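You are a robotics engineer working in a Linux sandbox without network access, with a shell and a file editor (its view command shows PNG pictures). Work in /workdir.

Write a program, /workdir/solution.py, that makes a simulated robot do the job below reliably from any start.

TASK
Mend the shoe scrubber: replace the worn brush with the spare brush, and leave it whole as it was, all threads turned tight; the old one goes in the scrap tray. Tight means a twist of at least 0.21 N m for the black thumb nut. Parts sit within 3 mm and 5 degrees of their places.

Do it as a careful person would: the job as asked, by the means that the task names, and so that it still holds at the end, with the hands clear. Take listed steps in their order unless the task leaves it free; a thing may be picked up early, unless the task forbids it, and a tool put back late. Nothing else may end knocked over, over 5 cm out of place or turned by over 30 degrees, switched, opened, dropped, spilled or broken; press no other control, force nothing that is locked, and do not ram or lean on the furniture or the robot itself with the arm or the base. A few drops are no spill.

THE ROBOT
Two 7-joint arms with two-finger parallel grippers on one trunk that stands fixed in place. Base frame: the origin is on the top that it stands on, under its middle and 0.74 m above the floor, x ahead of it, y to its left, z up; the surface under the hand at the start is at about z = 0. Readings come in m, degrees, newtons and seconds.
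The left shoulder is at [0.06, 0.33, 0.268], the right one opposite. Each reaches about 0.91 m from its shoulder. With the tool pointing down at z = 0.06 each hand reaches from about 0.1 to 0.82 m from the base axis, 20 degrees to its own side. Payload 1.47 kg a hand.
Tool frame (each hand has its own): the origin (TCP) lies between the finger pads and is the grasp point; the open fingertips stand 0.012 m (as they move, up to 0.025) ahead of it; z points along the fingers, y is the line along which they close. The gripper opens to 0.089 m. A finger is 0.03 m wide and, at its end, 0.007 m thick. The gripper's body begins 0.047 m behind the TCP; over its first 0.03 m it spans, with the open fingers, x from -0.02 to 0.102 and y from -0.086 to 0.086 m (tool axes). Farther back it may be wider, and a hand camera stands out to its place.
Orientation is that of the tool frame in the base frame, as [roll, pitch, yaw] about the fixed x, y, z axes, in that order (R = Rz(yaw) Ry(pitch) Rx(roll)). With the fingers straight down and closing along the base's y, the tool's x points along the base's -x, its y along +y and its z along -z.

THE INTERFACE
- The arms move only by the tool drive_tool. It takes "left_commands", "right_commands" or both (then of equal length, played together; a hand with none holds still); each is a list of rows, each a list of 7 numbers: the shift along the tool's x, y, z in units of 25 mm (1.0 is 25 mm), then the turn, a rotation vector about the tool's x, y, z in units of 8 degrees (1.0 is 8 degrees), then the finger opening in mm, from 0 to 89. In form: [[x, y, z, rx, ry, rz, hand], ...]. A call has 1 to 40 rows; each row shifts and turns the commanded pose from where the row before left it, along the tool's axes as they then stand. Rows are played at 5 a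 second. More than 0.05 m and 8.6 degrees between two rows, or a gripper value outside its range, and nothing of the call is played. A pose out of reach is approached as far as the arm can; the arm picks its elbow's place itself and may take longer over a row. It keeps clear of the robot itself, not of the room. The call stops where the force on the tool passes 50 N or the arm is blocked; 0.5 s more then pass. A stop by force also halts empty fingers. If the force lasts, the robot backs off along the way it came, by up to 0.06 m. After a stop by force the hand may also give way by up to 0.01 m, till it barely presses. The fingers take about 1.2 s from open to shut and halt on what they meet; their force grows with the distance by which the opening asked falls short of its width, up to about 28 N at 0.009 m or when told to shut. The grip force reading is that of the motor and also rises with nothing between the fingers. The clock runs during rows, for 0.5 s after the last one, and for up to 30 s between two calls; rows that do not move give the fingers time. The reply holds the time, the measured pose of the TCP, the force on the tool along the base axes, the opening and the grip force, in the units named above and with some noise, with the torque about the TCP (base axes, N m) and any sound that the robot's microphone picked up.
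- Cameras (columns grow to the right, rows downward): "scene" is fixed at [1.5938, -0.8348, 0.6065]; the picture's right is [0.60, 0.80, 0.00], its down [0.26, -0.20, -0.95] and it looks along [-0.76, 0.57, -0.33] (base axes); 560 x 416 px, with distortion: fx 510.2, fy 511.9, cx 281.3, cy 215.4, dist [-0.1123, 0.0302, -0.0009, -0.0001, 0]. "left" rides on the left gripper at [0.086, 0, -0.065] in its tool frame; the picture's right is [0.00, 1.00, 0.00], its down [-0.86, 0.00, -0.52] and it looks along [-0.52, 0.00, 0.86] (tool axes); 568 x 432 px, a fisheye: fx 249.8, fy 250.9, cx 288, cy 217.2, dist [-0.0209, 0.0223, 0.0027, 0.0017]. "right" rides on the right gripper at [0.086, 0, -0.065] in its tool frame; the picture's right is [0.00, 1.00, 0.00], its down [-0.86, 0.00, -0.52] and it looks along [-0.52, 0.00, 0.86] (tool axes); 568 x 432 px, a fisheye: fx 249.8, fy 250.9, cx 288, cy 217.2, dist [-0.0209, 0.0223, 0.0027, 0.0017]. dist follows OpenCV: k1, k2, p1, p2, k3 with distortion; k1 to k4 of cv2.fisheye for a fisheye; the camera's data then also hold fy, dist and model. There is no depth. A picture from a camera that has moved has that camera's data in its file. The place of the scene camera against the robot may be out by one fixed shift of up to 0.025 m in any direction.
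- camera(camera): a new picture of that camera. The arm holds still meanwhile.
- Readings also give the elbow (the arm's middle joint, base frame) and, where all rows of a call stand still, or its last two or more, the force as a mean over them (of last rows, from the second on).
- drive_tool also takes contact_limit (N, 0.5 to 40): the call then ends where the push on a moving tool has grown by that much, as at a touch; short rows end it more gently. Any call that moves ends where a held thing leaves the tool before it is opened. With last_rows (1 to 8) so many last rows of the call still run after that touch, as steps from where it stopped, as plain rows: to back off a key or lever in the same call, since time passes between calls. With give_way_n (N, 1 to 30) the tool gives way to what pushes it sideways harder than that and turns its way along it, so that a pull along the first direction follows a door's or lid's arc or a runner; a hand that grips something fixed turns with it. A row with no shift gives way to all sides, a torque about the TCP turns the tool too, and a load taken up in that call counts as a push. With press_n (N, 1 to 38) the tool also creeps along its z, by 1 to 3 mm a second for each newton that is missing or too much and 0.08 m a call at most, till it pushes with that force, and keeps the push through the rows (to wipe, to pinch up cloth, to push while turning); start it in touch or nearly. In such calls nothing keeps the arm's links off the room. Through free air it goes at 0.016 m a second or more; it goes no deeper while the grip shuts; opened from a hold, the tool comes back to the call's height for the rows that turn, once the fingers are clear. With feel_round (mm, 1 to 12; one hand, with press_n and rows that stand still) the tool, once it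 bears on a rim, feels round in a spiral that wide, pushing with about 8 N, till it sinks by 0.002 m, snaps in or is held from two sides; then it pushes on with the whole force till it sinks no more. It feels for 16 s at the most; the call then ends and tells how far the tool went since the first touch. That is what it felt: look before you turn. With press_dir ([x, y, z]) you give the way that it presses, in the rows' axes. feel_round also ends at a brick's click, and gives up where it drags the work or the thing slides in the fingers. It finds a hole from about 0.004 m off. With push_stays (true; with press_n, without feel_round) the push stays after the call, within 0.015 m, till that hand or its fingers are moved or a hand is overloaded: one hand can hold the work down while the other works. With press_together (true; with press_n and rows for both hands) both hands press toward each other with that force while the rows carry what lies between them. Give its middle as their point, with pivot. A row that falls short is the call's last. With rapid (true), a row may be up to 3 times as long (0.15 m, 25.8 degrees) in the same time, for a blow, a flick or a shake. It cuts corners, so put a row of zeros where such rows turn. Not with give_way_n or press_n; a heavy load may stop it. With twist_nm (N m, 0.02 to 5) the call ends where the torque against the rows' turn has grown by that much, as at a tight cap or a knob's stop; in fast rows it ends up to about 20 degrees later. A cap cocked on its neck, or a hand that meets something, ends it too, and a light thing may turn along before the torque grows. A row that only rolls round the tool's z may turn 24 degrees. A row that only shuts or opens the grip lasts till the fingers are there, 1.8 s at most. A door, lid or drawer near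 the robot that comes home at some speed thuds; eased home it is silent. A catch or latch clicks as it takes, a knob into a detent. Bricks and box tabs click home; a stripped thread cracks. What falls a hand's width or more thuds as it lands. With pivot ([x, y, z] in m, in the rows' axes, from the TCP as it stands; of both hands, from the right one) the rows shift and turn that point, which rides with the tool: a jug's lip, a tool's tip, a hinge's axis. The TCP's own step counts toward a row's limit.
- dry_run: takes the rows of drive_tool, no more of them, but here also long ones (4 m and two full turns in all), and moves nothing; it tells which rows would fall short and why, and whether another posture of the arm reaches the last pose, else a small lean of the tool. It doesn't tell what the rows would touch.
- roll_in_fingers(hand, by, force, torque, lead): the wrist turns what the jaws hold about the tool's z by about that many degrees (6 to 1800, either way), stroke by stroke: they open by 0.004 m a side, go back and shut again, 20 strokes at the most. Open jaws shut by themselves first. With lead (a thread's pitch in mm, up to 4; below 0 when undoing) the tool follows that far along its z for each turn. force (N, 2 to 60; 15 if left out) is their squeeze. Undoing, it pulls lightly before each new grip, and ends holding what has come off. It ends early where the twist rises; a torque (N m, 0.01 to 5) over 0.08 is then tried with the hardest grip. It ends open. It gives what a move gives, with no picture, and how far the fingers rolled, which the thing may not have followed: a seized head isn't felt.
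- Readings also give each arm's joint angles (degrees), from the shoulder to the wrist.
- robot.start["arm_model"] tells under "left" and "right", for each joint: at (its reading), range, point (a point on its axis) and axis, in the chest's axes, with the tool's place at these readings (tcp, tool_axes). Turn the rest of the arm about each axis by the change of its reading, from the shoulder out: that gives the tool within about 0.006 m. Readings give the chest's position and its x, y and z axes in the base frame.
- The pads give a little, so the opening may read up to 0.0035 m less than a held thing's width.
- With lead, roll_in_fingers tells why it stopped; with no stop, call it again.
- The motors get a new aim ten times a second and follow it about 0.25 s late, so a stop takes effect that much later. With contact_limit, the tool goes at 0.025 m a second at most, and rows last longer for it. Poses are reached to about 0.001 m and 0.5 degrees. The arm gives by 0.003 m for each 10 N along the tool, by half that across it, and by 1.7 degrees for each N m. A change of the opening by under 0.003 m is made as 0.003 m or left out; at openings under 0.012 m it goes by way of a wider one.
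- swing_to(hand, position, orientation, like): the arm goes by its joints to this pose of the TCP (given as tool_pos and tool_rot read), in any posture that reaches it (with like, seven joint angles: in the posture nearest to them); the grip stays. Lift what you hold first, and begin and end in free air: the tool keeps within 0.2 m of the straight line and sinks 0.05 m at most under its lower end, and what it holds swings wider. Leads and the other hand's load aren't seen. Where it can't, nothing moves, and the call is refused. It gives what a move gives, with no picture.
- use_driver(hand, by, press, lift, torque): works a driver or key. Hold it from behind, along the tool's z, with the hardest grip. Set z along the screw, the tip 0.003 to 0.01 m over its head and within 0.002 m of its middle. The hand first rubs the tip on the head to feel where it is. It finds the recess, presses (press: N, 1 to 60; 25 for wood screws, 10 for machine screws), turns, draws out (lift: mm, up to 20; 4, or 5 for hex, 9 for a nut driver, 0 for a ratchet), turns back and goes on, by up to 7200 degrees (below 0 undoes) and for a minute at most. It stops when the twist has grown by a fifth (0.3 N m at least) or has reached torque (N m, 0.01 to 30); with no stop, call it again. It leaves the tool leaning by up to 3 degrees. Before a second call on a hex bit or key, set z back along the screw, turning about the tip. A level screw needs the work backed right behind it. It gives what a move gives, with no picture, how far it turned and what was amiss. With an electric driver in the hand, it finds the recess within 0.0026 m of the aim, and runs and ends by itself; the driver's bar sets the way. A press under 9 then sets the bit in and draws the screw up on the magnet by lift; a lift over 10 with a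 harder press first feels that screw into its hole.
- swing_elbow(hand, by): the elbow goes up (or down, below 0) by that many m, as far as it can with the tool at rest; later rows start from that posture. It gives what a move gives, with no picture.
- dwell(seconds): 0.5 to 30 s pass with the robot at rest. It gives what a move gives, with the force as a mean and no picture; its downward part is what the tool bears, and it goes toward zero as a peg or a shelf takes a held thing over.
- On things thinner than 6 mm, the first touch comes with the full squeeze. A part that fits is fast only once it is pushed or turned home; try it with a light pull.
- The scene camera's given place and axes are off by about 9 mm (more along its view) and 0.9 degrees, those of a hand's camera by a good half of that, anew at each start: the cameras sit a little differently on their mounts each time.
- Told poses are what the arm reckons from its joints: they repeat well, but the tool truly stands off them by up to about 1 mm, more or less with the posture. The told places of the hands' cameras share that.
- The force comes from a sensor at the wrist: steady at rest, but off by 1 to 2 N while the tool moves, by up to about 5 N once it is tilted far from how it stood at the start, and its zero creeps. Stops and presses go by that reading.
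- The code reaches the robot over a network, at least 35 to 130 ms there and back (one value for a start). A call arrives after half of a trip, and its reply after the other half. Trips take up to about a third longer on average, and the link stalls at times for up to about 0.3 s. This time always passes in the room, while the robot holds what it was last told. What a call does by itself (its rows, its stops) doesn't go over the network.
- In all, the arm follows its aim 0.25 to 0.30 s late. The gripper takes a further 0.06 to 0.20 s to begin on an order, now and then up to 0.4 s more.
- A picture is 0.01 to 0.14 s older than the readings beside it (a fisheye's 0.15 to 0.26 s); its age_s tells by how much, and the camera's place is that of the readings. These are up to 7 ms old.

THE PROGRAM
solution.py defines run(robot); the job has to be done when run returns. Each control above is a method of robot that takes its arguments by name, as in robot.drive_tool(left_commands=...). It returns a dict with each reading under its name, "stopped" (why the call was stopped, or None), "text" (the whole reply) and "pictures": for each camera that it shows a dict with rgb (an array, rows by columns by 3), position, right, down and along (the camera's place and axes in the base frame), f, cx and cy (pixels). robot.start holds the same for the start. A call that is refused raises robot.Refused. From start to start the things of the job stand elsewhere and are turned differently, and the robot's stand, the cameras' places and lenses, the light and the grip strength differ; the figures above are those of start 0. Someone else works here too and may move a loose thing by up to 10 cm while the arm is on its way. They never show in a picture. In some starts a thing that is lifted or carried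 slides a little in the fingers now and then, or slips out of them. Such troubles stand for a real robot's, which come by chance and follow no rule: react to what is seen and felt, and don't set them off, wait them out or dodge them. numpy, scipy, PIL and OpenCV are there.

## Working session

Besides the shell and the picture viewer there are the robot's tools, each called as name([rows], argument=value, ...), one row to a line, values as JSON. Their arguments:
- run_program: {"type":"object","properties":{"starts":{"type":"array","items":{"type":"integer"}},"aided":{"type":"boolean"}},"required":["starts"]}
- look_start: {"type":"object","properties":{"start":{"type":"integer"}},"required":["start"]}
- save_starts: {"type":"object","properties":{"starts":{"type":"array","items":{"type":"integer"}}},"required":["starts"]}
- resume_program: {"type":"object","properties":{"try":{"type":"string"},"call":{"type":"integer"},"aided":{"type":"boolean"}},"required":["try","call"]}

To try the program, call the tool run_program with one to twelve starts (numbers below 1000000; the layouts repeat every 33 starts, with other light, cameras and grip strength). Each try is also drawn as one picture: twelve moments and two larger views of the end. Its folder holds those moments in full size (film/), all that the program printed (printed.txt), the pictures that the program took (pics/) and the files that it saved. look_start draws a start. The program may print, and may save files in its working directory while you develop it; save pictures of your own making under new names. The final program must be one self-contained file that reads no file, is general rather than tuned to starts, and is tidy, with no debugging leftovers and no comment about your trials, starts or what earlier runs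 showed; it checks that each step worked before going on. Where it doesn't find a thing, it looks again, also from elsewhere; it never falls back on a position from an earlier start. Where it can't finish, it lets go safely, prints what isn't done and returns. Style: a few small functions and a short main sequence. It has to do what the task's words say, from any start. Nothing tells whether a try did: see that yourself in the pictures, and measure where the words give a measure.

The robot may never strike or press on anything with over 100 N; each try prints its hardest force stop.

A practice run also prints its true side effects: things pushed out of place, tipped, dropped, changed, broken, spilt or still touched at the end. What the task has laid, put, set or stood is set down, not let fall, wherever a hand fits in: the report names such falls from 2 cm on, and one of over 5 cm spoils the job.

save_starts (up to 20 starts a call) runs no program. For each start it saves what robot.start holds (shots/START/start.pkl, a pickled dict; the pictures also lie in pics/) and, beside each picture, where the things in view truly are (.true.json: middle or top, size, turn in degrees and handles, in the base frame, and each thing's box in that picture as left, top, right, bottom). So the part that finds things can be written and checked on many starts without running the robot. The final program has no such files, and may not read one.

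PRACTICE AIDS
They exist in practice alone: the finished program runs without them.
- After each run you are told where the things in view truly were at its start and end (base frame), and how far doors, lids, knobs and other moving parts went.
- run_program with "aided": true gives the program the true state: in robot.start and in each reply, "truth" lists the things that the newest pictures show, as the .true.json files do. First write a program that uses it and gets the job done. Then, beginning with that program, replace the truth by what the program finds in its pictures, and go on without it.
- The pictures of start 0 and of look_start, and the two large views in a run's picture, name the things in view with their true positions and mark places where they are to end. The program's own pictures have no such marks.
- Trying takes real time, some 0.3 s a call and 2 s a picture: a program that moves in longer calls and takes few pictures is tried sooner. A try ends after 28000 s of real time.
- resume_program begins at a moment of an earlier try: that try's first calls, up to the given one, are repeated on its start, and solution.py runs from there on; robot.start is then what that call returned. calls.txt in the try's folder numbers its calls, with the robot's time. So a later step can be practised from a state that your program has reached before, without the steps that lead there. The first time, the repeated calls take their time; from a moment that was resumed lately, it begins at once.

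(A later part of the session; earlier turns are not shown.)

run_program(starts=[1,9,12,20,27], aided=true)

```text
start 1: the program ran to its end; ended at 480 s after 237 calls; force stops 0; side effects: none; picture: runs/028_start1/film.png
truly, at the start (base frame, m): shoe scrubber base middle [0.313, 0.134, 0.048], turned -93.0 degrees; spare brush middle [0.363, 0.414, 0.028], turned 81.0 degrees; yellow sole brush middle [0.239, 0.138, 0.023], turned -93.0 degrees; yellow sole brush middle [0.387, 0.13, 0.023], turned -93.0 degrees; green side brush middle [0.318, 0.223, 0.052], turned 87.0 degrees; green side brush middle [0.308, 0.045, 0.052], turned -93.0 degrees; black thumb nut middle [0.319, 0.242, 0.093], turned -93.0 degrees; black thumb nut middle [0.307, 0.026, 0.093], turned -93.0 degrees; worn brush middle [0.313, 0.134, 0.023], turned -93.0 degrees; scrap top [0.398, -0.16, 0.004], turned -121.0 degrees; shoe scrubber leaflet middle [0.59, 0.214, 0.133], turned -98.0 degrees; scrap tray middle [0.398, -0.16, 0.018], turned -121.0 degrees; brush rest middle [0.381, 0.495, 0.008], turned -84.0 degrees
truly, at the end (base frame, m): shoe scrubber base middle [0.313, 0.134, 0.048], turned -93.0 degrees; spare brush middle [0.325, 0.132, 0.03], turned -92.0 degrees; yellow sole brush middle [0.239, 0.138, 0.023], turned -93.0 degrees; yellow sole brush middle [0.387, 0.13, 0.023], turned -93.0 degrees; green side brush middle [0.238, 0.506, 0.031], turned 166.0 degrees; green side brush middle [0.555, 0.538, 0.031], turned -105.0 degrees; black thumb nut middle [0.438, 0.33, 0.011], turned -24.0 degrees; black thumb nut middle [0.289, -0.06, 0.011], turned -6.0 degrees; worn brush middle [0.398, -0.16, 0.02], turned -121.0 degrees; scrap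 top [0.398, -0.16, 0.004], turned -121.0 degrees
FAILED spare 0 no hand can get at the spare brush

start 9: the program ran to its end; ended at 1626 s after 781 calls; force stops 0; side effects: none; picture: runs/028_start9/film.png
truly, at the start (base frame, m): shoe scrubber base middle [0.26, 0.02, 0.048], turned -126.0 degrees; spare brush middle [0.349, 0.384, 0.026], turned 63.0 degrees; yellow sole brush middle [0.2, 0.064, 0.023], turned -126.0 degrees; yellow sole brush middle [0.319, -0.024, 0.023], turned -126.0 degrees; green side brush middle [0.313, 0.092, 0.052], turned 54.0 degrees; green side brush middle [0.207, -0.052, 0.052], turned -126.0 degrees; black thumb nut middle [0.324, 0.107, 0.093], turned -126.0 degrees; black thumb nut middle [0.196, -0.067, 0.093], turned -126.0 degrees; worn brush middle [0.26, 0.02, 0.023], turned -126.0 degrees; scrap top [0.44, -0.291, 0.004], turned -86.0 degrees; shoe scrubber leaflet middle [0.567, 0.072, 0.133], turned -95.0 degrees; brush rest middle [0.395, 0.338, 0.008], turned -91.0 degrees; scrap tray middle [0.44, -0.291, 0.018], turned -86.0 degrees
truly, at the end (base frame, m): shoe scrubber base middle [0.26, 0.02, 0.048], turned -126.0 degrees; spare brush middle [0.26, 0.021, 0.023], turned 54.0 degrees; yellow sole brush middle [0.2, 0.063, 0.023], turned -126.0 degrees; yellow sole brush middle [0.319, -0.024, 0.023], turned -126.0 degrees; green side brush middle [0.313, 0.091, 0.052], turned 53.0 degrees; green side brush middle [0.207, -0.051, 0.052], turned -127.0 degrees; black thumb nut middle [0.299, -0.209, 0.011], turned -100.0 degrees; worn brush middle [0.438, -0.29, 0.02], turned -86.0 degrees; scrap top [0.44, -0.291, 0.004], turned -86.0 degrees
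OK spare 0 174 s
OK spare 1 82 s
OK spare 2 86 s
OK side 0 102 s
OK side 1 94 s
OK side 2 85 s
OK nut 0 95 s
OK nut 1 116 s
FAILED nut 2 the thumb nut cannot be found

start 12: the program ran to its end; ended at 515 s after 238 calls; force stops 0; side effects: none; picture: runs/028_start12/film.png
truly, at the start (base frame, m): shoe scrubber base middle [0.199, 0.098, 0.048], turned -87.0 degrees; spare brush middle [0.371, 0.507, 0.027], turned 95.0 degrees; yellow sole brush middle [0.125, 0.094, 0.023], turned -87.0 degrees; yellow sole brush middle [0.273, 0.101, 0.023], turned -87.0 degrees; green side brush middle [0.195, 0.186, 0.052], turned 93.0 degrees; green side brush middle [0.203, 0.009, 0.052], turned -87.0 degrees; black thumb nut middle [0.194, 0.205, 0.093], turned -87.0 degrees; black thumb nut middle [0.204, -0.01, 0.093], turned -87.0 degrees; worn brush middle [0.199, 0.098, 0.023], turned -87.0 degrees; scrap top [0.369, -0.199, 0.004], turned -100.0 degrees; brush rest middle [0.393, 0.417, 0.008], turned -83.0 degrees; shoe scrubber leaflet middle [0.591, 0.151, 0.133], turned -87.0 degrees; scrap tray middle [0.369, -0.199, 0.018], turned -100.0 degrees
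truly, at the end (base frame, m): shoe scrubber base middle [0.199, 0.098, 0.048], turned -87.0 degrees; spare brush middle [0.188, 0.094, 0.03], turned -88.0 degrees; yellow sole brush middle [0.125, 0.094, 0.023], turned -87.0 degrees; yellow sole brush middle [0.273, 0.101, 0.023], turned -87.0 degrees; green side brush middle [0.509, 0.531, 0.031], turned -180.0 degrees; green side brush middle [0.263, 0.431, 0.031], turned 0.0 degrees; black thumb nut middle [0.371, 0.18, 0.011], turned 37.0 degrees; black thumb nut middle [0.381, 0.01, 0.011], turned -24.0 degrees; worn brush middle [0.388, -0.185, 0.02], turned -100.0 degrees; scrap top [0.369, -0.199, 0.004], turned -100.0 degrees
FAILED spare 0 no hand can get at the spare brush

start 20: the program ran to its end; ended at 1811 s after 773 calls; force stops 0; side effects: none; picture: runs/028_start20/film.png
truly, at the start (base frame, m): shoe scrubber base middle [0.185, 0.033, 0.048], turned -89.0 degrees; spare brush middle [0.394, 0.404, 0.023], turned -126.0 degrees; yellow sole brush middle [0.111, 0.031, 0.023], turned -89.0 degrees; yellow sole brush middle [0.259, 0.034, 0.023], turned -89.0 degrees; green side brush middle [0.183, 0.122, 0.052], turned 91.0 degrees; green side brush middle [0.187, -0.056, 0.052], turned -89.0 degrees; black thumb nut middle [0.183, 0.141, 0.093], turned -89.0 degrees; black thumb nut middle [0.187, -0.075, 0.094], turned -89.0 degrees; worn brush middle [0.185, 0.033, 0.023], turned -89.0 degrees; scrap top [0.387, -0.308, 0.004], turned -72.0 degrees; shoe scrubber leaflet middle [0.619, -0.013, 0.133], turned -88.0 degrees; scrap tray middle [0.387, -0.308, 0.018], turned -72.0 degrees; brush rest middle [0.429, 0.345, 0.008], turned -106.0 degrees
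truly, at the end (base frame, m): shoe scrubber base middle [0.185, 0.033, 0.048], turned -89.0 degrees; spare brush middle [0.185, 0.033, 0.023], turned 91.0 degrees; yellow sole brush middle [0.11, 0.031, 0.023], turned -89.0 degrees; yellow sole brush middle [0.259, 0.035, 0.023], turned -89.0 degrees; green side brush middle [0.182, 0.121, 0.052], turned 91.0 degrees; green side brush middle [0.187, -0.056, 0.052], turned -89.0 degrees; black thumb nut middle [0.359, 0.111, 0.011], turned 37.0 degrees; black thumb nut middle [0.14, -0.083, 0.036], turned -139.0 degrees; worn brush middle [0.387, -0.309, 0.02], turned 109.0 degrees; scrap top [0.387, -0.308, 0.004], turned -72.0 degrees
OK spare 0 133 s
OK spare 1 94 s
OK spare 2 75 s
OK side 0 172 s
OK side 1 118 s
OK side 2 363 s
FAILED nut 0 the thumb nut cannot be found

start 27: the program ran to its end; ended at 1792 s after 857 calls; force stops 0; side effects: ss nut right is still touched; picture: runs/028_start27/film.png
truly, at the start (base frame, m): shoe scrubber base middle [0.239, 0.013, 0.048], turned -63.0 degrees; spare brush middle [0.387, 0.328, 0.031], turned 100.0 degrees; yellow sole brush middle [0.173, -0.021, 0.023], turned -63.0 degrees; yellow sole brush middle [0.305, 0.046, 0.023], turned -63.0 degrees; green side brush middle [0.199, 0.092, 0.052], turned 117.0 degrees; green side brush middle [0.28, -0.066, 0.052], turned -63.0 degrees; black thumb nut middle [0.19, 0.109, 0.093], turned -63.0 degrees; black thumb nut middle [0.288, -0.083, 0.094], turned -63.0 degrees; worn brush middle [0.239, 0.013, 0.023], turned -63.0 degrees; scrap top [0.425, -0.317, 0.004], turned -102.0 degrees; shoe scrubber leaflet middle [0.6, 0.068, 0.133], turned -94.0 degrees; scrap tray middle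 [0.425, -0.317, 0.018], turned -102.0 degrees; brush rest middle [0.404, 0.306, 0.008], turned -72.0 degrees
truly, at the end (base frame, m): shoe scrubber base middle [0.239, 0.013, 0.048], turned -63.0 degrees; spare brush middle [0.239, 0.013, 0.023], turned -63.0 degrees; yellow sole brush middle [0.173, -0.021, 0.023], turned -63.0 degrees; yellow sole brush middle [0.306, 0.047, 0.023], turned -63.0 degrees; green side brush middle [0.199, 0.092, 0.052], turned 117.0 degrees; green side brush middle [0.28, -0.066, 0.052], turned -63.0 degrees; black thumb nut middle [0.39, 0.121, 0.011], turned 90.0 degrees; black thumb nut middle [0.119, -0.277, 0.013], turned 80.0 degrees; worn brush middle [0.427, -0.322, 0.02], turned -104.0 degrees; scrap top [0.432, -0.327, 0.004], turned -106.0 degrees
OK spare 0 253 s
OK spare 1 139 s
OK spare 2 115 s
OK side 0 134 s
OK side 1 357 s
OK side 2 158 s
FAILED nut 0 no hand can get at the thumb nut
```

```bash
cd /workdir; ls; wc -l src/*.py; cat src/mk.sh; cat ev lg
```

```text
__pycache__
all_true.txt
clean.py
crop.py
dev
ev
lg
mk1.py
mk2.py
mont.py
pics
runs
shots
solution.py
src
start0
sub.py
v
  333 src/a_head.py
  246 src/b_vision.py
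  164 src/c_hand.py
  577 src/d_job.py
   33 src/p10.py
   31 src/p11.py
   31 src/p12.py
   24 src/p13.py
   30 src/p14.py
   14 src/p9.py
   65 src/z_debug.py
 1548 total
#!/bin/bash
cd /workdir/src
cat a_head.py b_vision.py c_hand.py d_job.py > ../clean.py
if [ "$1" = clean ]; then cp ../clean.py ../solution.py; else cat ../clean.py z_debug.py $1 > ../solution.py; fi
python3 -m py_compile ../solution.py && wc -l ../clean.py
#!/bin/bash
# ev run from-pattern n : events only
awk -v p="$2" '$0 ~ p {f=1} f' runs/$1/log.txt | grep -E "DROP|!!|sight|grasp|RECOV|FAILED" | grep -v "sight scrubber" | sed -E -e 's/([0-9])\.[0-9]([ |)])/\1\2/g' -e "s/Mishap\('the (thumb nut|side brush|spare brush|worn brush)?//" -e 's/(thumb nut|side brush|spare brush) //' | head -${3:-40} | cut -c1-${4:-150}
#!/bin/bash
# lg run from-pattern count width
awk -v p="$2" '$0 ~ p {f=1} f' runs/$1/log.txt | head -${3:-40} | sed -E -e 's/ q \[[^]]*\]//' -e 's/stopped in row [0-9]+ \((left|right) hand\): the force on the tool changed by as much as was asked.*/TOUCH/' -e 's/<persist//; s/<run//; s/stops so far: [0-9]+, the hardest at [0-9]+ N( \| )?//' | cut -c1-${4:-200}
```

```bash
cd /workdir/src; cat a_head.py c_hand.py
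```

```text
"""Mend the shoe scrubber: take it apart, swap the worn brush for the spare one, and screw it together again.

Things are found by matching their shapes to the hand cameras' pictures. Lengths are in metres, angles in degrees.
"""
from collections import namedtuple
from itertools import product

import cv2
import numpy as np
from numpy.linalg import inv, norm
from scipy import ndimage
from scipy.spatial.transform import Rotation

HOVER = 0.19        # height of the grasp point at which a hand and its load pass over the scrubber
HIGH = 0.36         # height at which they pass over the leaflet too
LEAD = 0.00125      # rise of the thumb nuts' thread in one turn
TIGHT = 0.33        # N m, comfortably over the 0.21 asked for
ROLL = 23.5         # turn of the wrist in one row of a stroke
STIFFNESS = 6000    # N for each metre that the tool is pushed aside
MOST_LEAN = 55      # how far the hand can lean over without touching the table
TRIES = 8
STILL = np.zeros(6)


class Trouble(Exception):
    """The job cannot be finished."""


class Mishap(Trouble):
    """A step went wrong in a way that another try may put right."""


# ---------------------------------------------------------------- poses

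def frame(x=0.0, y=0.0, z=0.0, yaw=0.0, pitch=0.0, roll=0.0):
    pose = np.eye(4)
    pose[:3, :3] = Rotation.from_euler('xyz', [roll, pitch, yaw], degrees=True).as_matrix()
    pose[:3, 3] = x, y, z
    return pose


def downward(x, y, z, facing, lean=0.0):
    """A tool pose with the fingers down and the camera looking towards `facing`."""
    return frame(x, y, z, facing, 180 + lean)


def nudge(vector):
    pose = frame(*vector[:3])
    pose[:3, :3] = Rotation.from_rotvec(vector[3:]).as_matrix()
    return pose


def change(pose, goal):
    """The shift and the rotation vector that lead from a pose to a goal, in the pose's own axes."""
    step = inv(pose) @ goal
    return np.r_[step[:3, 3], Rotation.from_matrix(step[:3, :3]).as_rotvec()]


def raised(pose, by):
    return frame(z=by) @ pose


def at_height(pose, z):
    return raised(pose, z - pose[2, 3])


def drawn_back(tool, by):
    """A tool pose shifted upwards along the jaws' faces, so that the fingers clear what is between them."""
    up = tool[2, :3] * [1, 0, 1]
    return tool @ frame(*(by * up / norm(up)))


def slipped_out(tool):
    """A tool pose shifted back along the table, so that a part set down askew sinks off the lower finger."""
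    return frame(*(-0.05 * abs(tool[2, 1]) * tool[:2, 2])) @ tool


def moved(pose, points):
    return points @ pose[:3, :3].T + pose[:3, 3]


def heading(pose):
    return np.degrees(np.arctan2(-pose[0, 1], pose[1, 1]))


def tilt(pose):
    return np.degrees(np.arccos(np.clip(pose[2, 2], -1, 1)))


def apart(a, b):
    return norm(a[:2, 3] - b[:2, 3])


def wrap(angle):
    return (angle + 180) % 360 - 180


# ---------------------------------------------------------------- shapes

Solid = namedtuple('Solid', 'colour low high corner hole')


def box(colour, x, y, z, corner=0.002, hole=False):
    """An upright box with rounded corners. Its colour is None if its outline is of no use, 'any' if it has none."""
    x, y = (np.sort(side) if np.ndim(side) else (-side, side) for side in (x, y))
    return Solid(colour, np.array([x[0], y[0], z[0]]), np.array([x[1], y[1], z[1]]), corner, hole)


def disc(colour, x, y, radius, z, hole=False):
    return box(colour, (x - radius, x + radius), (y - radius, y + radius), z, radius, hole)


def placed(solids, pose):
    """The upright boxes round solids that are brought to a pose."""
    corners = [moved(pose, lattice(solid.low, solid.high, (2, 2, 2))) for solid in solids]
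    return [solid._replace(low=points.min(0), high=points.max(0), corner=solid.corner if tilt(pose) < 1 else 0)
            for solid, points in zip(solids, corners)]


def lattice(low, high, counts):
    axes = [np.linspace(a, b, n) for a, b, n in zip(low, high, counts)]
    return np.stack(np.meshgrid(*axes, indexing='ij'), -1).reshape(-1, len(axes))


def core(solid):
    """Points well inside a solid."""
    inset = np.minimum((solid.high - solid.low) / 4, 0.01) + solid.corner * np.array([0.1, 0.1, 0])
    return lattice(solid.low + inset, solid.high - inset, (7, 3, 3))


def distance(points, solids):
    """How far each point is from the nearest of the solids."""
    low, high = np.array([[solid.low, solid.high] for solid in solids]).swapaxes(0, 1)
    corner = np.array([solid.corner for solid in solids])
    beyond = np.maximum(low - points[..., None, :], points[..., None, :] - high)
    sideways = norm((beyond[..., :2] + corner[:, None]).clip(0), axis=-1) - corner
    return np.hypot(sideways.clip(0), beyond[..., 2].clip(0)).min(-1)


def hidden(points, eye, solids):
    """Which points have one of the solids between them and the eye."""
    ray = eye - points + 1e-9
    covered = np.zeros(len(points), bool)
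    for solid in solids:
        if not solid.hole:
            a, b = (solid.low - points) / ray, (solid.high - points) / ray
            covered |= np.minimum(a, b).max(1).clip(0) < np.maximum(a, b).min(1).clip(None, 1)
    return covered


def outline(solid, step):
    """Points round a solid as seen from above, and the directions that lead out of it there."""
    middle, half = (solid.low + solid.high)[:2] / 2, (solid.high - solid.low)[:2] / 2 - solid.corner
    points, normals = [], []
    if solid.corner > 0.003:
        count = 4 * max(3, round(2.4 * solid.corner / step))
        for angle in (np.arange(count) + 0.5) * 2 * np.pi / count:
            normals.append(np.array([np.cos(angle), np.sin(angle)]))
            points.append(np.sign(normals[-1]) * half)
    for normal in np.array([[1.0, 0], [-1, 0], [0, 1], [0, -1]]):
        along = np.abs(normal[::-1]) * half
        count = int(2 * norm(along) / step)
        for share in (np.arange(count) + 0.5) / max(count, 1):
            normals.append(normal)
            points.append(normal * half + (2 * share - 1) * along)
    normals = np.reshape(normals, (-1, 2))
    return middle + np.reshape(points, (-1, 2)) + normals * solid.corner, normals


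def sole_brush(bristles):
    return [box('wood', 0.088, 0.0182, (0, 0.0115), 0.005),
            box(bristles, 0.063, 0.016, (0.014, 0.029 if bristles == 'yellow' else 0.026)),
            *(disc('any', x, 0, 0.0038, (0, 0.0115), hole=True) for x in (-0.077, 0.077))]


def fingers(width):
    """The gripper as its own camera sees it."""
    tip = np.interp(width, [0.02, 0.045, 0.06, 0.075, 0.089], [0.025, 0.0233, 0.021, 0.017, 0.0123])
    jaw = width / 2
    spans = [((jaw - 0.002, jaw + 0.012), (-0.045, 0.002)), ((jaw, jaw + 0.028), (-0.06, -0.018)),
             ((0.02, jaw + 0.04), (-0.1, -0.045))]
    return [box(None, (-0.04, 0.037), 0.012, (-0.1, -0.045)),
            *(box(None, (-0.04, 0.043), (0.012 * side, 0.06 * side), (-0.1, -0.045)) for side in (1, -1)),
            *(box(None, 0.018, side * np.array(y), tip + np.array(z)) for y, z in spans for side in (1, -1))]


def hand_balls(width=0.06):
    """The room that the hand needs, as balls (x, y, z, radius). The last eight are the fingertips."""
    body = [[0, 0, -0.11, 0.055], [0, 0, -0.2, 0.06], [0.085, 0, -0.075, 0.028], [0.05, 0, -0.1, 0.035]]
    finger = [(0, 0.015, -0.025, 0.018), (0, 0.03, -0.055, 0.018),
              *((x, 0.004, z, 0.005) for x in (-0.011, 0.011) for z in (0, 0.018))]
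    return np.array(body + [[x, side * (width / 2 + y), z, radius] for x, y, z, radius in finger for side in (1, -1)])


BASE = [box('green', 0.13, 0.108, (0, 0.0044), 0.012),
        *(box(None, (0.094 * side, 0.122 * side), 0.095, (0.007, 0.021)) for side in (1, -1)),
        *(disc(None, 0.108 * side, 0, 0.004, (0.021, 0.096)) for side in (1, -1)),
        *placed(sole_brush('yellow'), frame(0, 0.074, 0.007)), *placed(sole_brush('yellow'), frame(0, -0.074, 0.007))]
SIDE_BRUSH = [box('wood', 0.092, (-0.0321, -0.0182), (0.003, 0.0575)), box('steel', 0.095, (-0.041, 0.0138), (0, 0.0028)),
              box('moss', 0.085, (-0.052, -0.0321), (0.025, 0.055)), disc(None, 0, 0, 0.008, (0.003, 0.062)),
              *(disc('any', x, 0, 0.0043, (0, 0.0028), hole=True) for x in (-0.0702, 0.0702))]
NUT = [disc('black', 0, 0, 0.0159, (0.0066, 0.0192)), disc('brass', 0, 0, 0.008, (0, 0.0066))]
TRAY = [box('red', 0.118, 0.058, (0, 0.034), 0.01)]
LEAFLET = [box(None, 0.21, (-0.097 + 0.466 * z, 0.097), (z, z + 0.045)) for z in np.arange(0, 0.26, 0.045)]
STAND = [box(None, (-0.1, 0.055), 0.045, (0, 0.12)), box(None, (-0.1, 0.01), 0.025, (0.12, 1)),
         *(disc(None, 0.06, y, 0.06, (0, 0.33)) for y in (-0.33, 0.33))]
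NUT_WIDTH = 0.031
STUD_TOP = 0.096
NUT_SEAT = 0.083
THREAD_TOP = 0.091      # height of a nut's foot where it begins to take the thread


def colour_marks(solids):
    """Points that show each solid's colour from above (weight over 0) and points beside it that do not.

    Steel has the table's colour: it is known by being plain up to a sharp edge, and counts only if it lies on top.
    """
    marks = []
    top = max(solids, key=lambda solid: solid.high[2] - solid.hole)
    colours = {solid.colour for solid in solids if solid.colour != 'steel' or solid is top} - {None, 'any'}
    for colour in sorted(colours):
        own = [solid for solid in solids if solid.colour == colour]
        on, beside = [], []
        for solid in own:
            pitch, inset, outset = (0.02, 0.014, 0.0005) if colour == 'steel' else (0.01, 0.004 + solid.corner / 4, 0.009)
            counts = np.clip((solid.high - solid.low)[:2] / pitch, 2, 12).astype(int)
            edge, normals = outline(solid, 0.025)
            for group, flat in ((on, lattice(solid.low[:2] + inset, solid.high[:2] - inset, counts)),
                                (beside, edge + outset * normals)):
                points = np.c_[flat, np.full(len(flat), solid.high[2] + 1e-4)]
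                group.extend(points[~hidden(points, np.array([0, 0, 9.0]), solids)])
        for group, sign in ((on, 1), (beside, -1)):
            marks += [(point, colour, sign / len(group) / len(colours)) for point in group]
    return marks


def leaflet_marks():
    """The pictures printed on the leaflet's leaning face, and the white paper round each of them."""
    pictures = [*((u, 0.192, 0.042, 0.036) for u in (-0.137, -0.04, 0.058, 0.155)),
                (-0.148, 0.053, 0.045, 0.04), (-0.035, 0.07, 0.055, 0.055), (0.128, 0.07, 0.068, 0.072)]
    marks = []
    for u, v, wide, tall in pictures:
        face = frame(0, -0.097, 0, roll=65) @ frame(u, v)
        corner = np.array([wide, tall, 0])
        for reach, sign in ((0.25, -1), (1, 1)):
            points = moved(face, lattice(-reach * corner, reach * corner, (2, 2, 1)))
            marks += [(point, 'pale', sign / 4 / len(pictures)) for point in points]
    return marks


class Thing:
    def __init__(self, name, solids, turns=(0, 180)):
        self.name, self.own_solids, self.turns = name, solids, turns    # it looks the same after each of the turns
        self.pose = None
        self.level = True       # known to stand upright and flat
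        self.parts = []

    @property
    def solids(self):
        return self.own_solids + [s for part in self.parts for s in placed(part.own_solids, part.seat)]


# A way to grip a part. A makeshift one only serves to set it down, tipped so that it rights itself, and take it anew.
Grasp = namedtuple('Grasp', 'pose width makeshift tipped', defaults=(False, np.eye(4)))


class Part(Thing):
    """A loose part: its seat on the scrubber, how far over that it meets its pins or stud, how it may lie and be gripped."""

    def __init__(self, name, solids, turns, seat, entry, rolls, grasps):
        super().__init__(name, solids, turns)
        self.seat, self.entry, self.grasps = seat, entry, grasps
        self.threaded = solids is NUT
        self.skin = np.array([[*point, z] for solid in solids if not solid.hole
                              for point in outline(solid, 0.012)[0] for z in (solid.low[2], solid.high[2])])
        self.stances = [self.resting(frame(roll=roll)) for roll in rolls]

    def variations(self, pose):
        """Turns of a pose that the part's colours do not tell apart."""
        middle = frame(*moved(pose, self.skin).mean(0))
        if self.threaded:
            return [middle @ frame(yaw=yaw) @ inv(middle) @ pose for yaw in range(0, 360, 45 if 1 < tilt(pose) < 179 else 360)]
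        axis = pose[:3, 0]
        return [middle @ nudge(np.r_[0, 0, 0, pitch * np.cross([0, 0, 1], axis)]) @ inv(middle) @ pose for pitch in (0, -0.2, 0.2)]

    def resting(self, turned):
        """The pose at which the part, so turned, touches the table."""
        return raised(turned, -moved(turned, self.skin)[:, 2].min())


def makeshift_brush_grasps(roll, y, z, width, offsets):
    """For a brush that lies rolled over by an angle; the fingertips reach to (y, z) of its cross-section."""
    tipped = frame(roll=roll - np.clip(roll, -MOST_LEAN, MOST_LEAN))
    holds = [downward(along, 0, 0.005 * (lean != 0), turn, lean) @ frame(z=-0.023)
             for along, turn, lean in product(offsets, (0, 180), (0, -30, 30))]
    return [Grasp(frame(0, y, z, roll=-roll) @ hold, width, True, tipped) for hold in holds]


def makeshift_nut_grasps(turn):
    return [Grasp(downward(0, 0, 0.013, turn, lean) @ frame(x=shift, z=-0.02), NUT_WIDTH, True,
                  frame(pitch=min(MOST_LEAN - lean, 0)) @ frame(yaw=-turn))
            for lean in range(30, 181, 30) for shift in ((-0.008,) if lean > 120 else (0, -0.01, 0.01))]


def make_nut(yaw):
    turns = range(0, 360, 30)
    grasps = [grasp for turn in turns for grasp in (Grasp(downward(0, 0, 0.028, turn), NUT_WIDTH), *makeshift_nut_grasps(turn))]
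    return Part('thumb nut', NUT, turns, frame(yaw=yaw) @ frame(0.108, 0, NUT_SEAT), 0.005, (0, 47, 90, 180), grasps)


def make_side_brush(yaw):
    """It is gripped across its foot and bristles; if it lies on its bristles, by the sleeve, which lets it be stood up."""
    by_sleeve = frame(0, 0.0128, 0.0495, roll=-40)
    ways = [(0, -0.022, 0.031, 0.061, [0]), (0, -0.035, 0.031, 0.034, [-0.035, 0.035]),
            (90, -0.016, 0.031, 0.062, [0]), (-95, -0.012, 0.029, 0.059, [0, -0.035, 0.035]),
            (173, -0.0136, 0.02, 0.055, [0, -0.035, 0.035])]
    grasps = [*(Grasp(downward(0, -0.022, 0.054, turn), 0.061) for turn in (0, 180)),
              *(Grasp(by_sleeve @ downward(0, 0, 0, turn), 0.017, True, frame(roll=-6)) for turn in (90, -90)),
              *(grasp for way in ways for grasp in makeshift_brush_grasps(*way))]
    return Part('side brush', SIDE_BRUSH, (0,), frame(yaw=yaw) @ frame(0.108, 0, 0.021, -90), STUD_TOP - 0.021,
                (0, 64, 90, -95, 173), grasps)


def make_sole_brush(name, bristles):
    """It is gripped near its middle. The worn one may also be taken by one end with the hand leaning, which reaches farther."""
    holds = [(0.015, 0), (0.06, 35)] if bristles == 'brown' else [(0.015, 0)]
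    along, ends = [0, -0.05, 0.05], [-0.081, 0.081]
    ways = [(0, 0, 0.004, 0.036, along), *((roll, 0, 0.012, 0.036, along) for roll in (180, -180)),
            *((roll, 0, *way) for roll in (90, -90) for way in ((0.015, 0.03, along), (0.006, 0.0115, ends)))]
    grasps = [*(Grasp(frame(yaw=turn) @ downward(x, 0, 0.027, 0, lean), 0.036) for x, lean in holds for turn in (0, 180)),
              *(grasp for way in ways for grasp in makeshift_brush_grasps(*way))]
    return Part(name, sole_brush(bristles), (0, 180), frame(0, 0, 0.007), 0.011, (0, 96, -96, 180), grasps)


# ---------------------------------------------------------------- moving

EASY_POSTURE = [-75, -28, 0, 122, 0, 87, 0]


class Hand:
    """One arm with its gripper, its camera and what it holds."""

    def __init__(self, robot, name, side):
        self.robot, self.name, self.side = robot, name, side
        self.readings = robot.start
        self.shoulder = np.array([0.06, 0.33 * side, 0.268])
        self.home = downward(0.145, 0.65 * side, HIGH, 180 + 75 * side)
        self.mount, self.calibrated = np.eye(4), False
        self.white = table_white(robot.start['pictures'][name])
        self.opening = self.width
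        self.setbacks = []      # poses at which it has tried in vain to take or to leave something
        self.load = self.grasp = None   # the part in the fingers, and how they took it
        self.gripped = self.held = None     # its pose in the tool's frame when it was taken, and as last seen

    def reading(self, name):
        return self.readings[f'{self.name}_{name}']

    @property
    def pose(self):
        return frame(*self.reading('tool_pos'), *self.reading('tool_rot')[::-1])

    @property
    def width(self):
        return self.reading('gripper_width')

    def bearing(self, pose):
        x, y = pose[:2, 3] - self.shoulder[:2]
        return np.degrees(np.arctan2(y, x))

    def wind(self, pose):
        """How far the wrist is turned from the middle of its range at this pose."""
        return wrap(heading(pose) - self.bearing(pose) - 180)

    def wound(self, point, wind, lean=0.0):
        return downward(*point, self.bearing(frame(*point)) + 180 + wind, lean)

    def strain(self, pose):
        """How awkward a pose is for the arm, with the way down to it; infinite if out of reach."""
        line = np.array([pose[:3, 3], pose[:3, 3] - 0.25 * pose[:3, 2]])     # the grasp point and the hand's root
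        tip, root = line - self.shoulder
        crank = np.cross(np.cross(pose[:3, 2], tip * [1, 1, 0]), pose[:3, 2])
        wrist = root - 0.076 * crank / norm(crank)
        stretch = max(norm(wrist), norm(wrist + [0, 0, max(HOVER - pose[2, 3], 0)]))
        from_other_arm = norm(line[:, :2] - self.shoulder[:2] * [1, -1], axis=1).min()
        cramped = norm(tip[:2]) < 0.11 or norm(root[:2]) < 0.16 or norm(wrist) < 0.125 or from_other_arm < 0.25
        if stretch > 0.628 or cramped or line[:, 0].min() < 0.08 or abs(self.wind(pose)) > 160:
            return np.inf
        setbacks = sum(norm(change(pose, other) / np.repeat([0.03, 0.7], 3)) < 1 for other in self.setbacks)
        return (((norm(tip[:2]) - 0.42) / 0.2) ** 2 + (max(0.42 - from_other_arm, 0) / 0.08) ** 2
                + (self.wind(pose) / 120) ** 2 + 20 * (1 + pose[2, 2]) + 15 * setbacks)

    def vantage(self, place, height):
        """The point over a place, or as near to that as may be, where the wrist can turn freely."""
        points = np.linspace([*place[:2, 3], height], [0.45, 0.25 * self.side, height], 30)
        return next(point for point in points if self.strain(self.wound(point, 0)) < 1.5)

    def look(self):
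        return View(self, self.robot.camera(camera=self.name)['pictures'][self.name])

    def drive(self, steps, **limits):
        """Play steps given in the tool's axes. Tells whether they were cut short; notices a load that is lost."""
        rows = [[*map(float, np.r_[step[:3] / 0.025, np.degrees(step[3:]) / 8]), 1000 * self.opening] for step in steps]
        for first in range(0, len(rows), 40):
            self.readings = self.robot.drive_tool(**{f'{self.name}_commands': rows[first:first + 40]}, **limits)
            if self.readings['stopped']:
                break
        if self.load and (self.width < self.opening + 0.004 or 'left the tool' in str(self.readings['stopped'])):
            part, self.load = self.load, None
            part.pose, part.level = frame(*(self.pose @ self.held)[:2, 3]), False
            raise Mishap(f'the {part.name} slipped out of the fingers')
        return bool(self.readings['stopped'])

    def follow(self, poses, speed, turn=8, **limits):
        """Go straight from pose to pose, turning by at most `turn` degrees in a row."""
        steps = []
        for whole in map(change, [self.pose, *poses], poses):
            count = int(max(norm(whole[:3]) / (speed / 5), np.degrees(norm(whole[3:])) / turn)) + 1
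            steps += [change(nudge(whole * k / count), nudge(whole * (k + 1) / count)) for k in range(count)]
        return self.drive(steps + [STILL], rapid=turn > 8, **limits)

    def move(self, goal, speed=0.1):
        self.follow([goal], speed)

    def creep(self, goal, force=6, speed=0.025):
        """Go slowly to a pose near by. Tells whether something was touched on the way."""
        return self.follow([goal], speed, contact_limit=force)

    def path(self, goal):
        """Poses on the way to a far goal that keep off the shoulder and turn the wrist within its range."""
        start = self.pose
        joint = self.side * self.reading('joint angles')[6]
        spin = self.wind(goal) - joint - wrap(self.wind(start) - joint) + wrap(self.bearing(goal) - self.bearing(start))
        lean = change(frame(yaw=spin) @ start, goal) * [0, 0, 0, 1, 1, 1]
        ends = np.array([start[:3, 3], goal[:3, 3]]) - self.shoulder
        nearest = min(0.26, *norm(ends[:, :2], axis=1))
        step, turn = (0.035, 7.5) if self.load else (0.06, 20)
        count = int(max(norm(ends[1] - ends[0]) / step, (abs(spin) + np.degrees(norm(lean))) / turn)) + 1
        poses = []
        for share in np.arange(1, count + 1) / count:
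            point = ends[0] + share * (ends[1] - ends[0])
            point[:2] *= max(1, nearest / norm(point[:2]))
            poses.append(frame(yaw=spin * share) @ start @ nudge(lean * share))
            poses[-1][:3, 3] = point + self.shoulder
        return poses

    def cruise(self, goal):
        self.follow(self.path(goal), *((0.22, 8) if self.load else (0.4, 24)))

    def rise(self, height=HOVER):
        if self.pose[2, 3] < height - 0.005:
            self.move(at_height(self.pose, height), 0.12)

    def swing(self, pose):
        """Go to a pose by the joints, which brings the elbow back to its usual place. Tells whether a way was found."""
        try:
            self.readings = self.robot.swing_to(hand=self.name, position=pose[:3, 3].tolist(), like=EASY_POSTURE,
                                                orientation=[180, 0, float(wrap(heading(pose) + 180))])
        except self.robot.Refused:
            return False
        return True

    def go_home(self):
        self.rise(HIGH)
        if not self.swing(self.home):
            self.cruise(self.home)
            self.swing(self.home)

    def grip(self, opening):
        self.opening = max(opening, 0.0)
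        self.drive([STILL])

    def let_go(self):
        """Open the fingers round a load that rests on something, and draw the hand away."""
        part, self.load = self.load, None
        part.pose = self.pose @ self.held
        if abs(self.pose[2, 1]) > 0.1:
            self.opening = self.width + 0.007
            self.move(raised(self.pose, 0.002), 0.004)
            self.creep(slipped_out(self.pose))
        else:
            self.grip(self.width + 0.012)
        self.move(drawn_back(self.pose, 0.05), 0.06)
        self.rise()

    def yield_step(self):
        """The step that lets the tool give way to the push of a fixed thing between its jaws."""
        return np.array([0, self.pose[:3, 1] @ self.reading('wrist_force') / STIFFNESS, 0, 0, 0, 0])

    def spin(self, angle, rise, first=STILL, row=ROLL, **limits):
        """Turn anticlockwise on the spot while rising a little. Tells whether a limit ended the turn."""
        count = int(abs(angle) / row) + 1
        step = -np.array([0, 0, rise, 0, 0, np.radians(angle)]) / count
        return self.drive([first] + [step] * count + [STILL], rapid=row > 8, **limits)

    def twist(self, angle, **options):
        """Turn a gripped nut, following its thread."""
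        return self.spin(angle, LEAD * angle / 360, self.yield_step(), **options)
```

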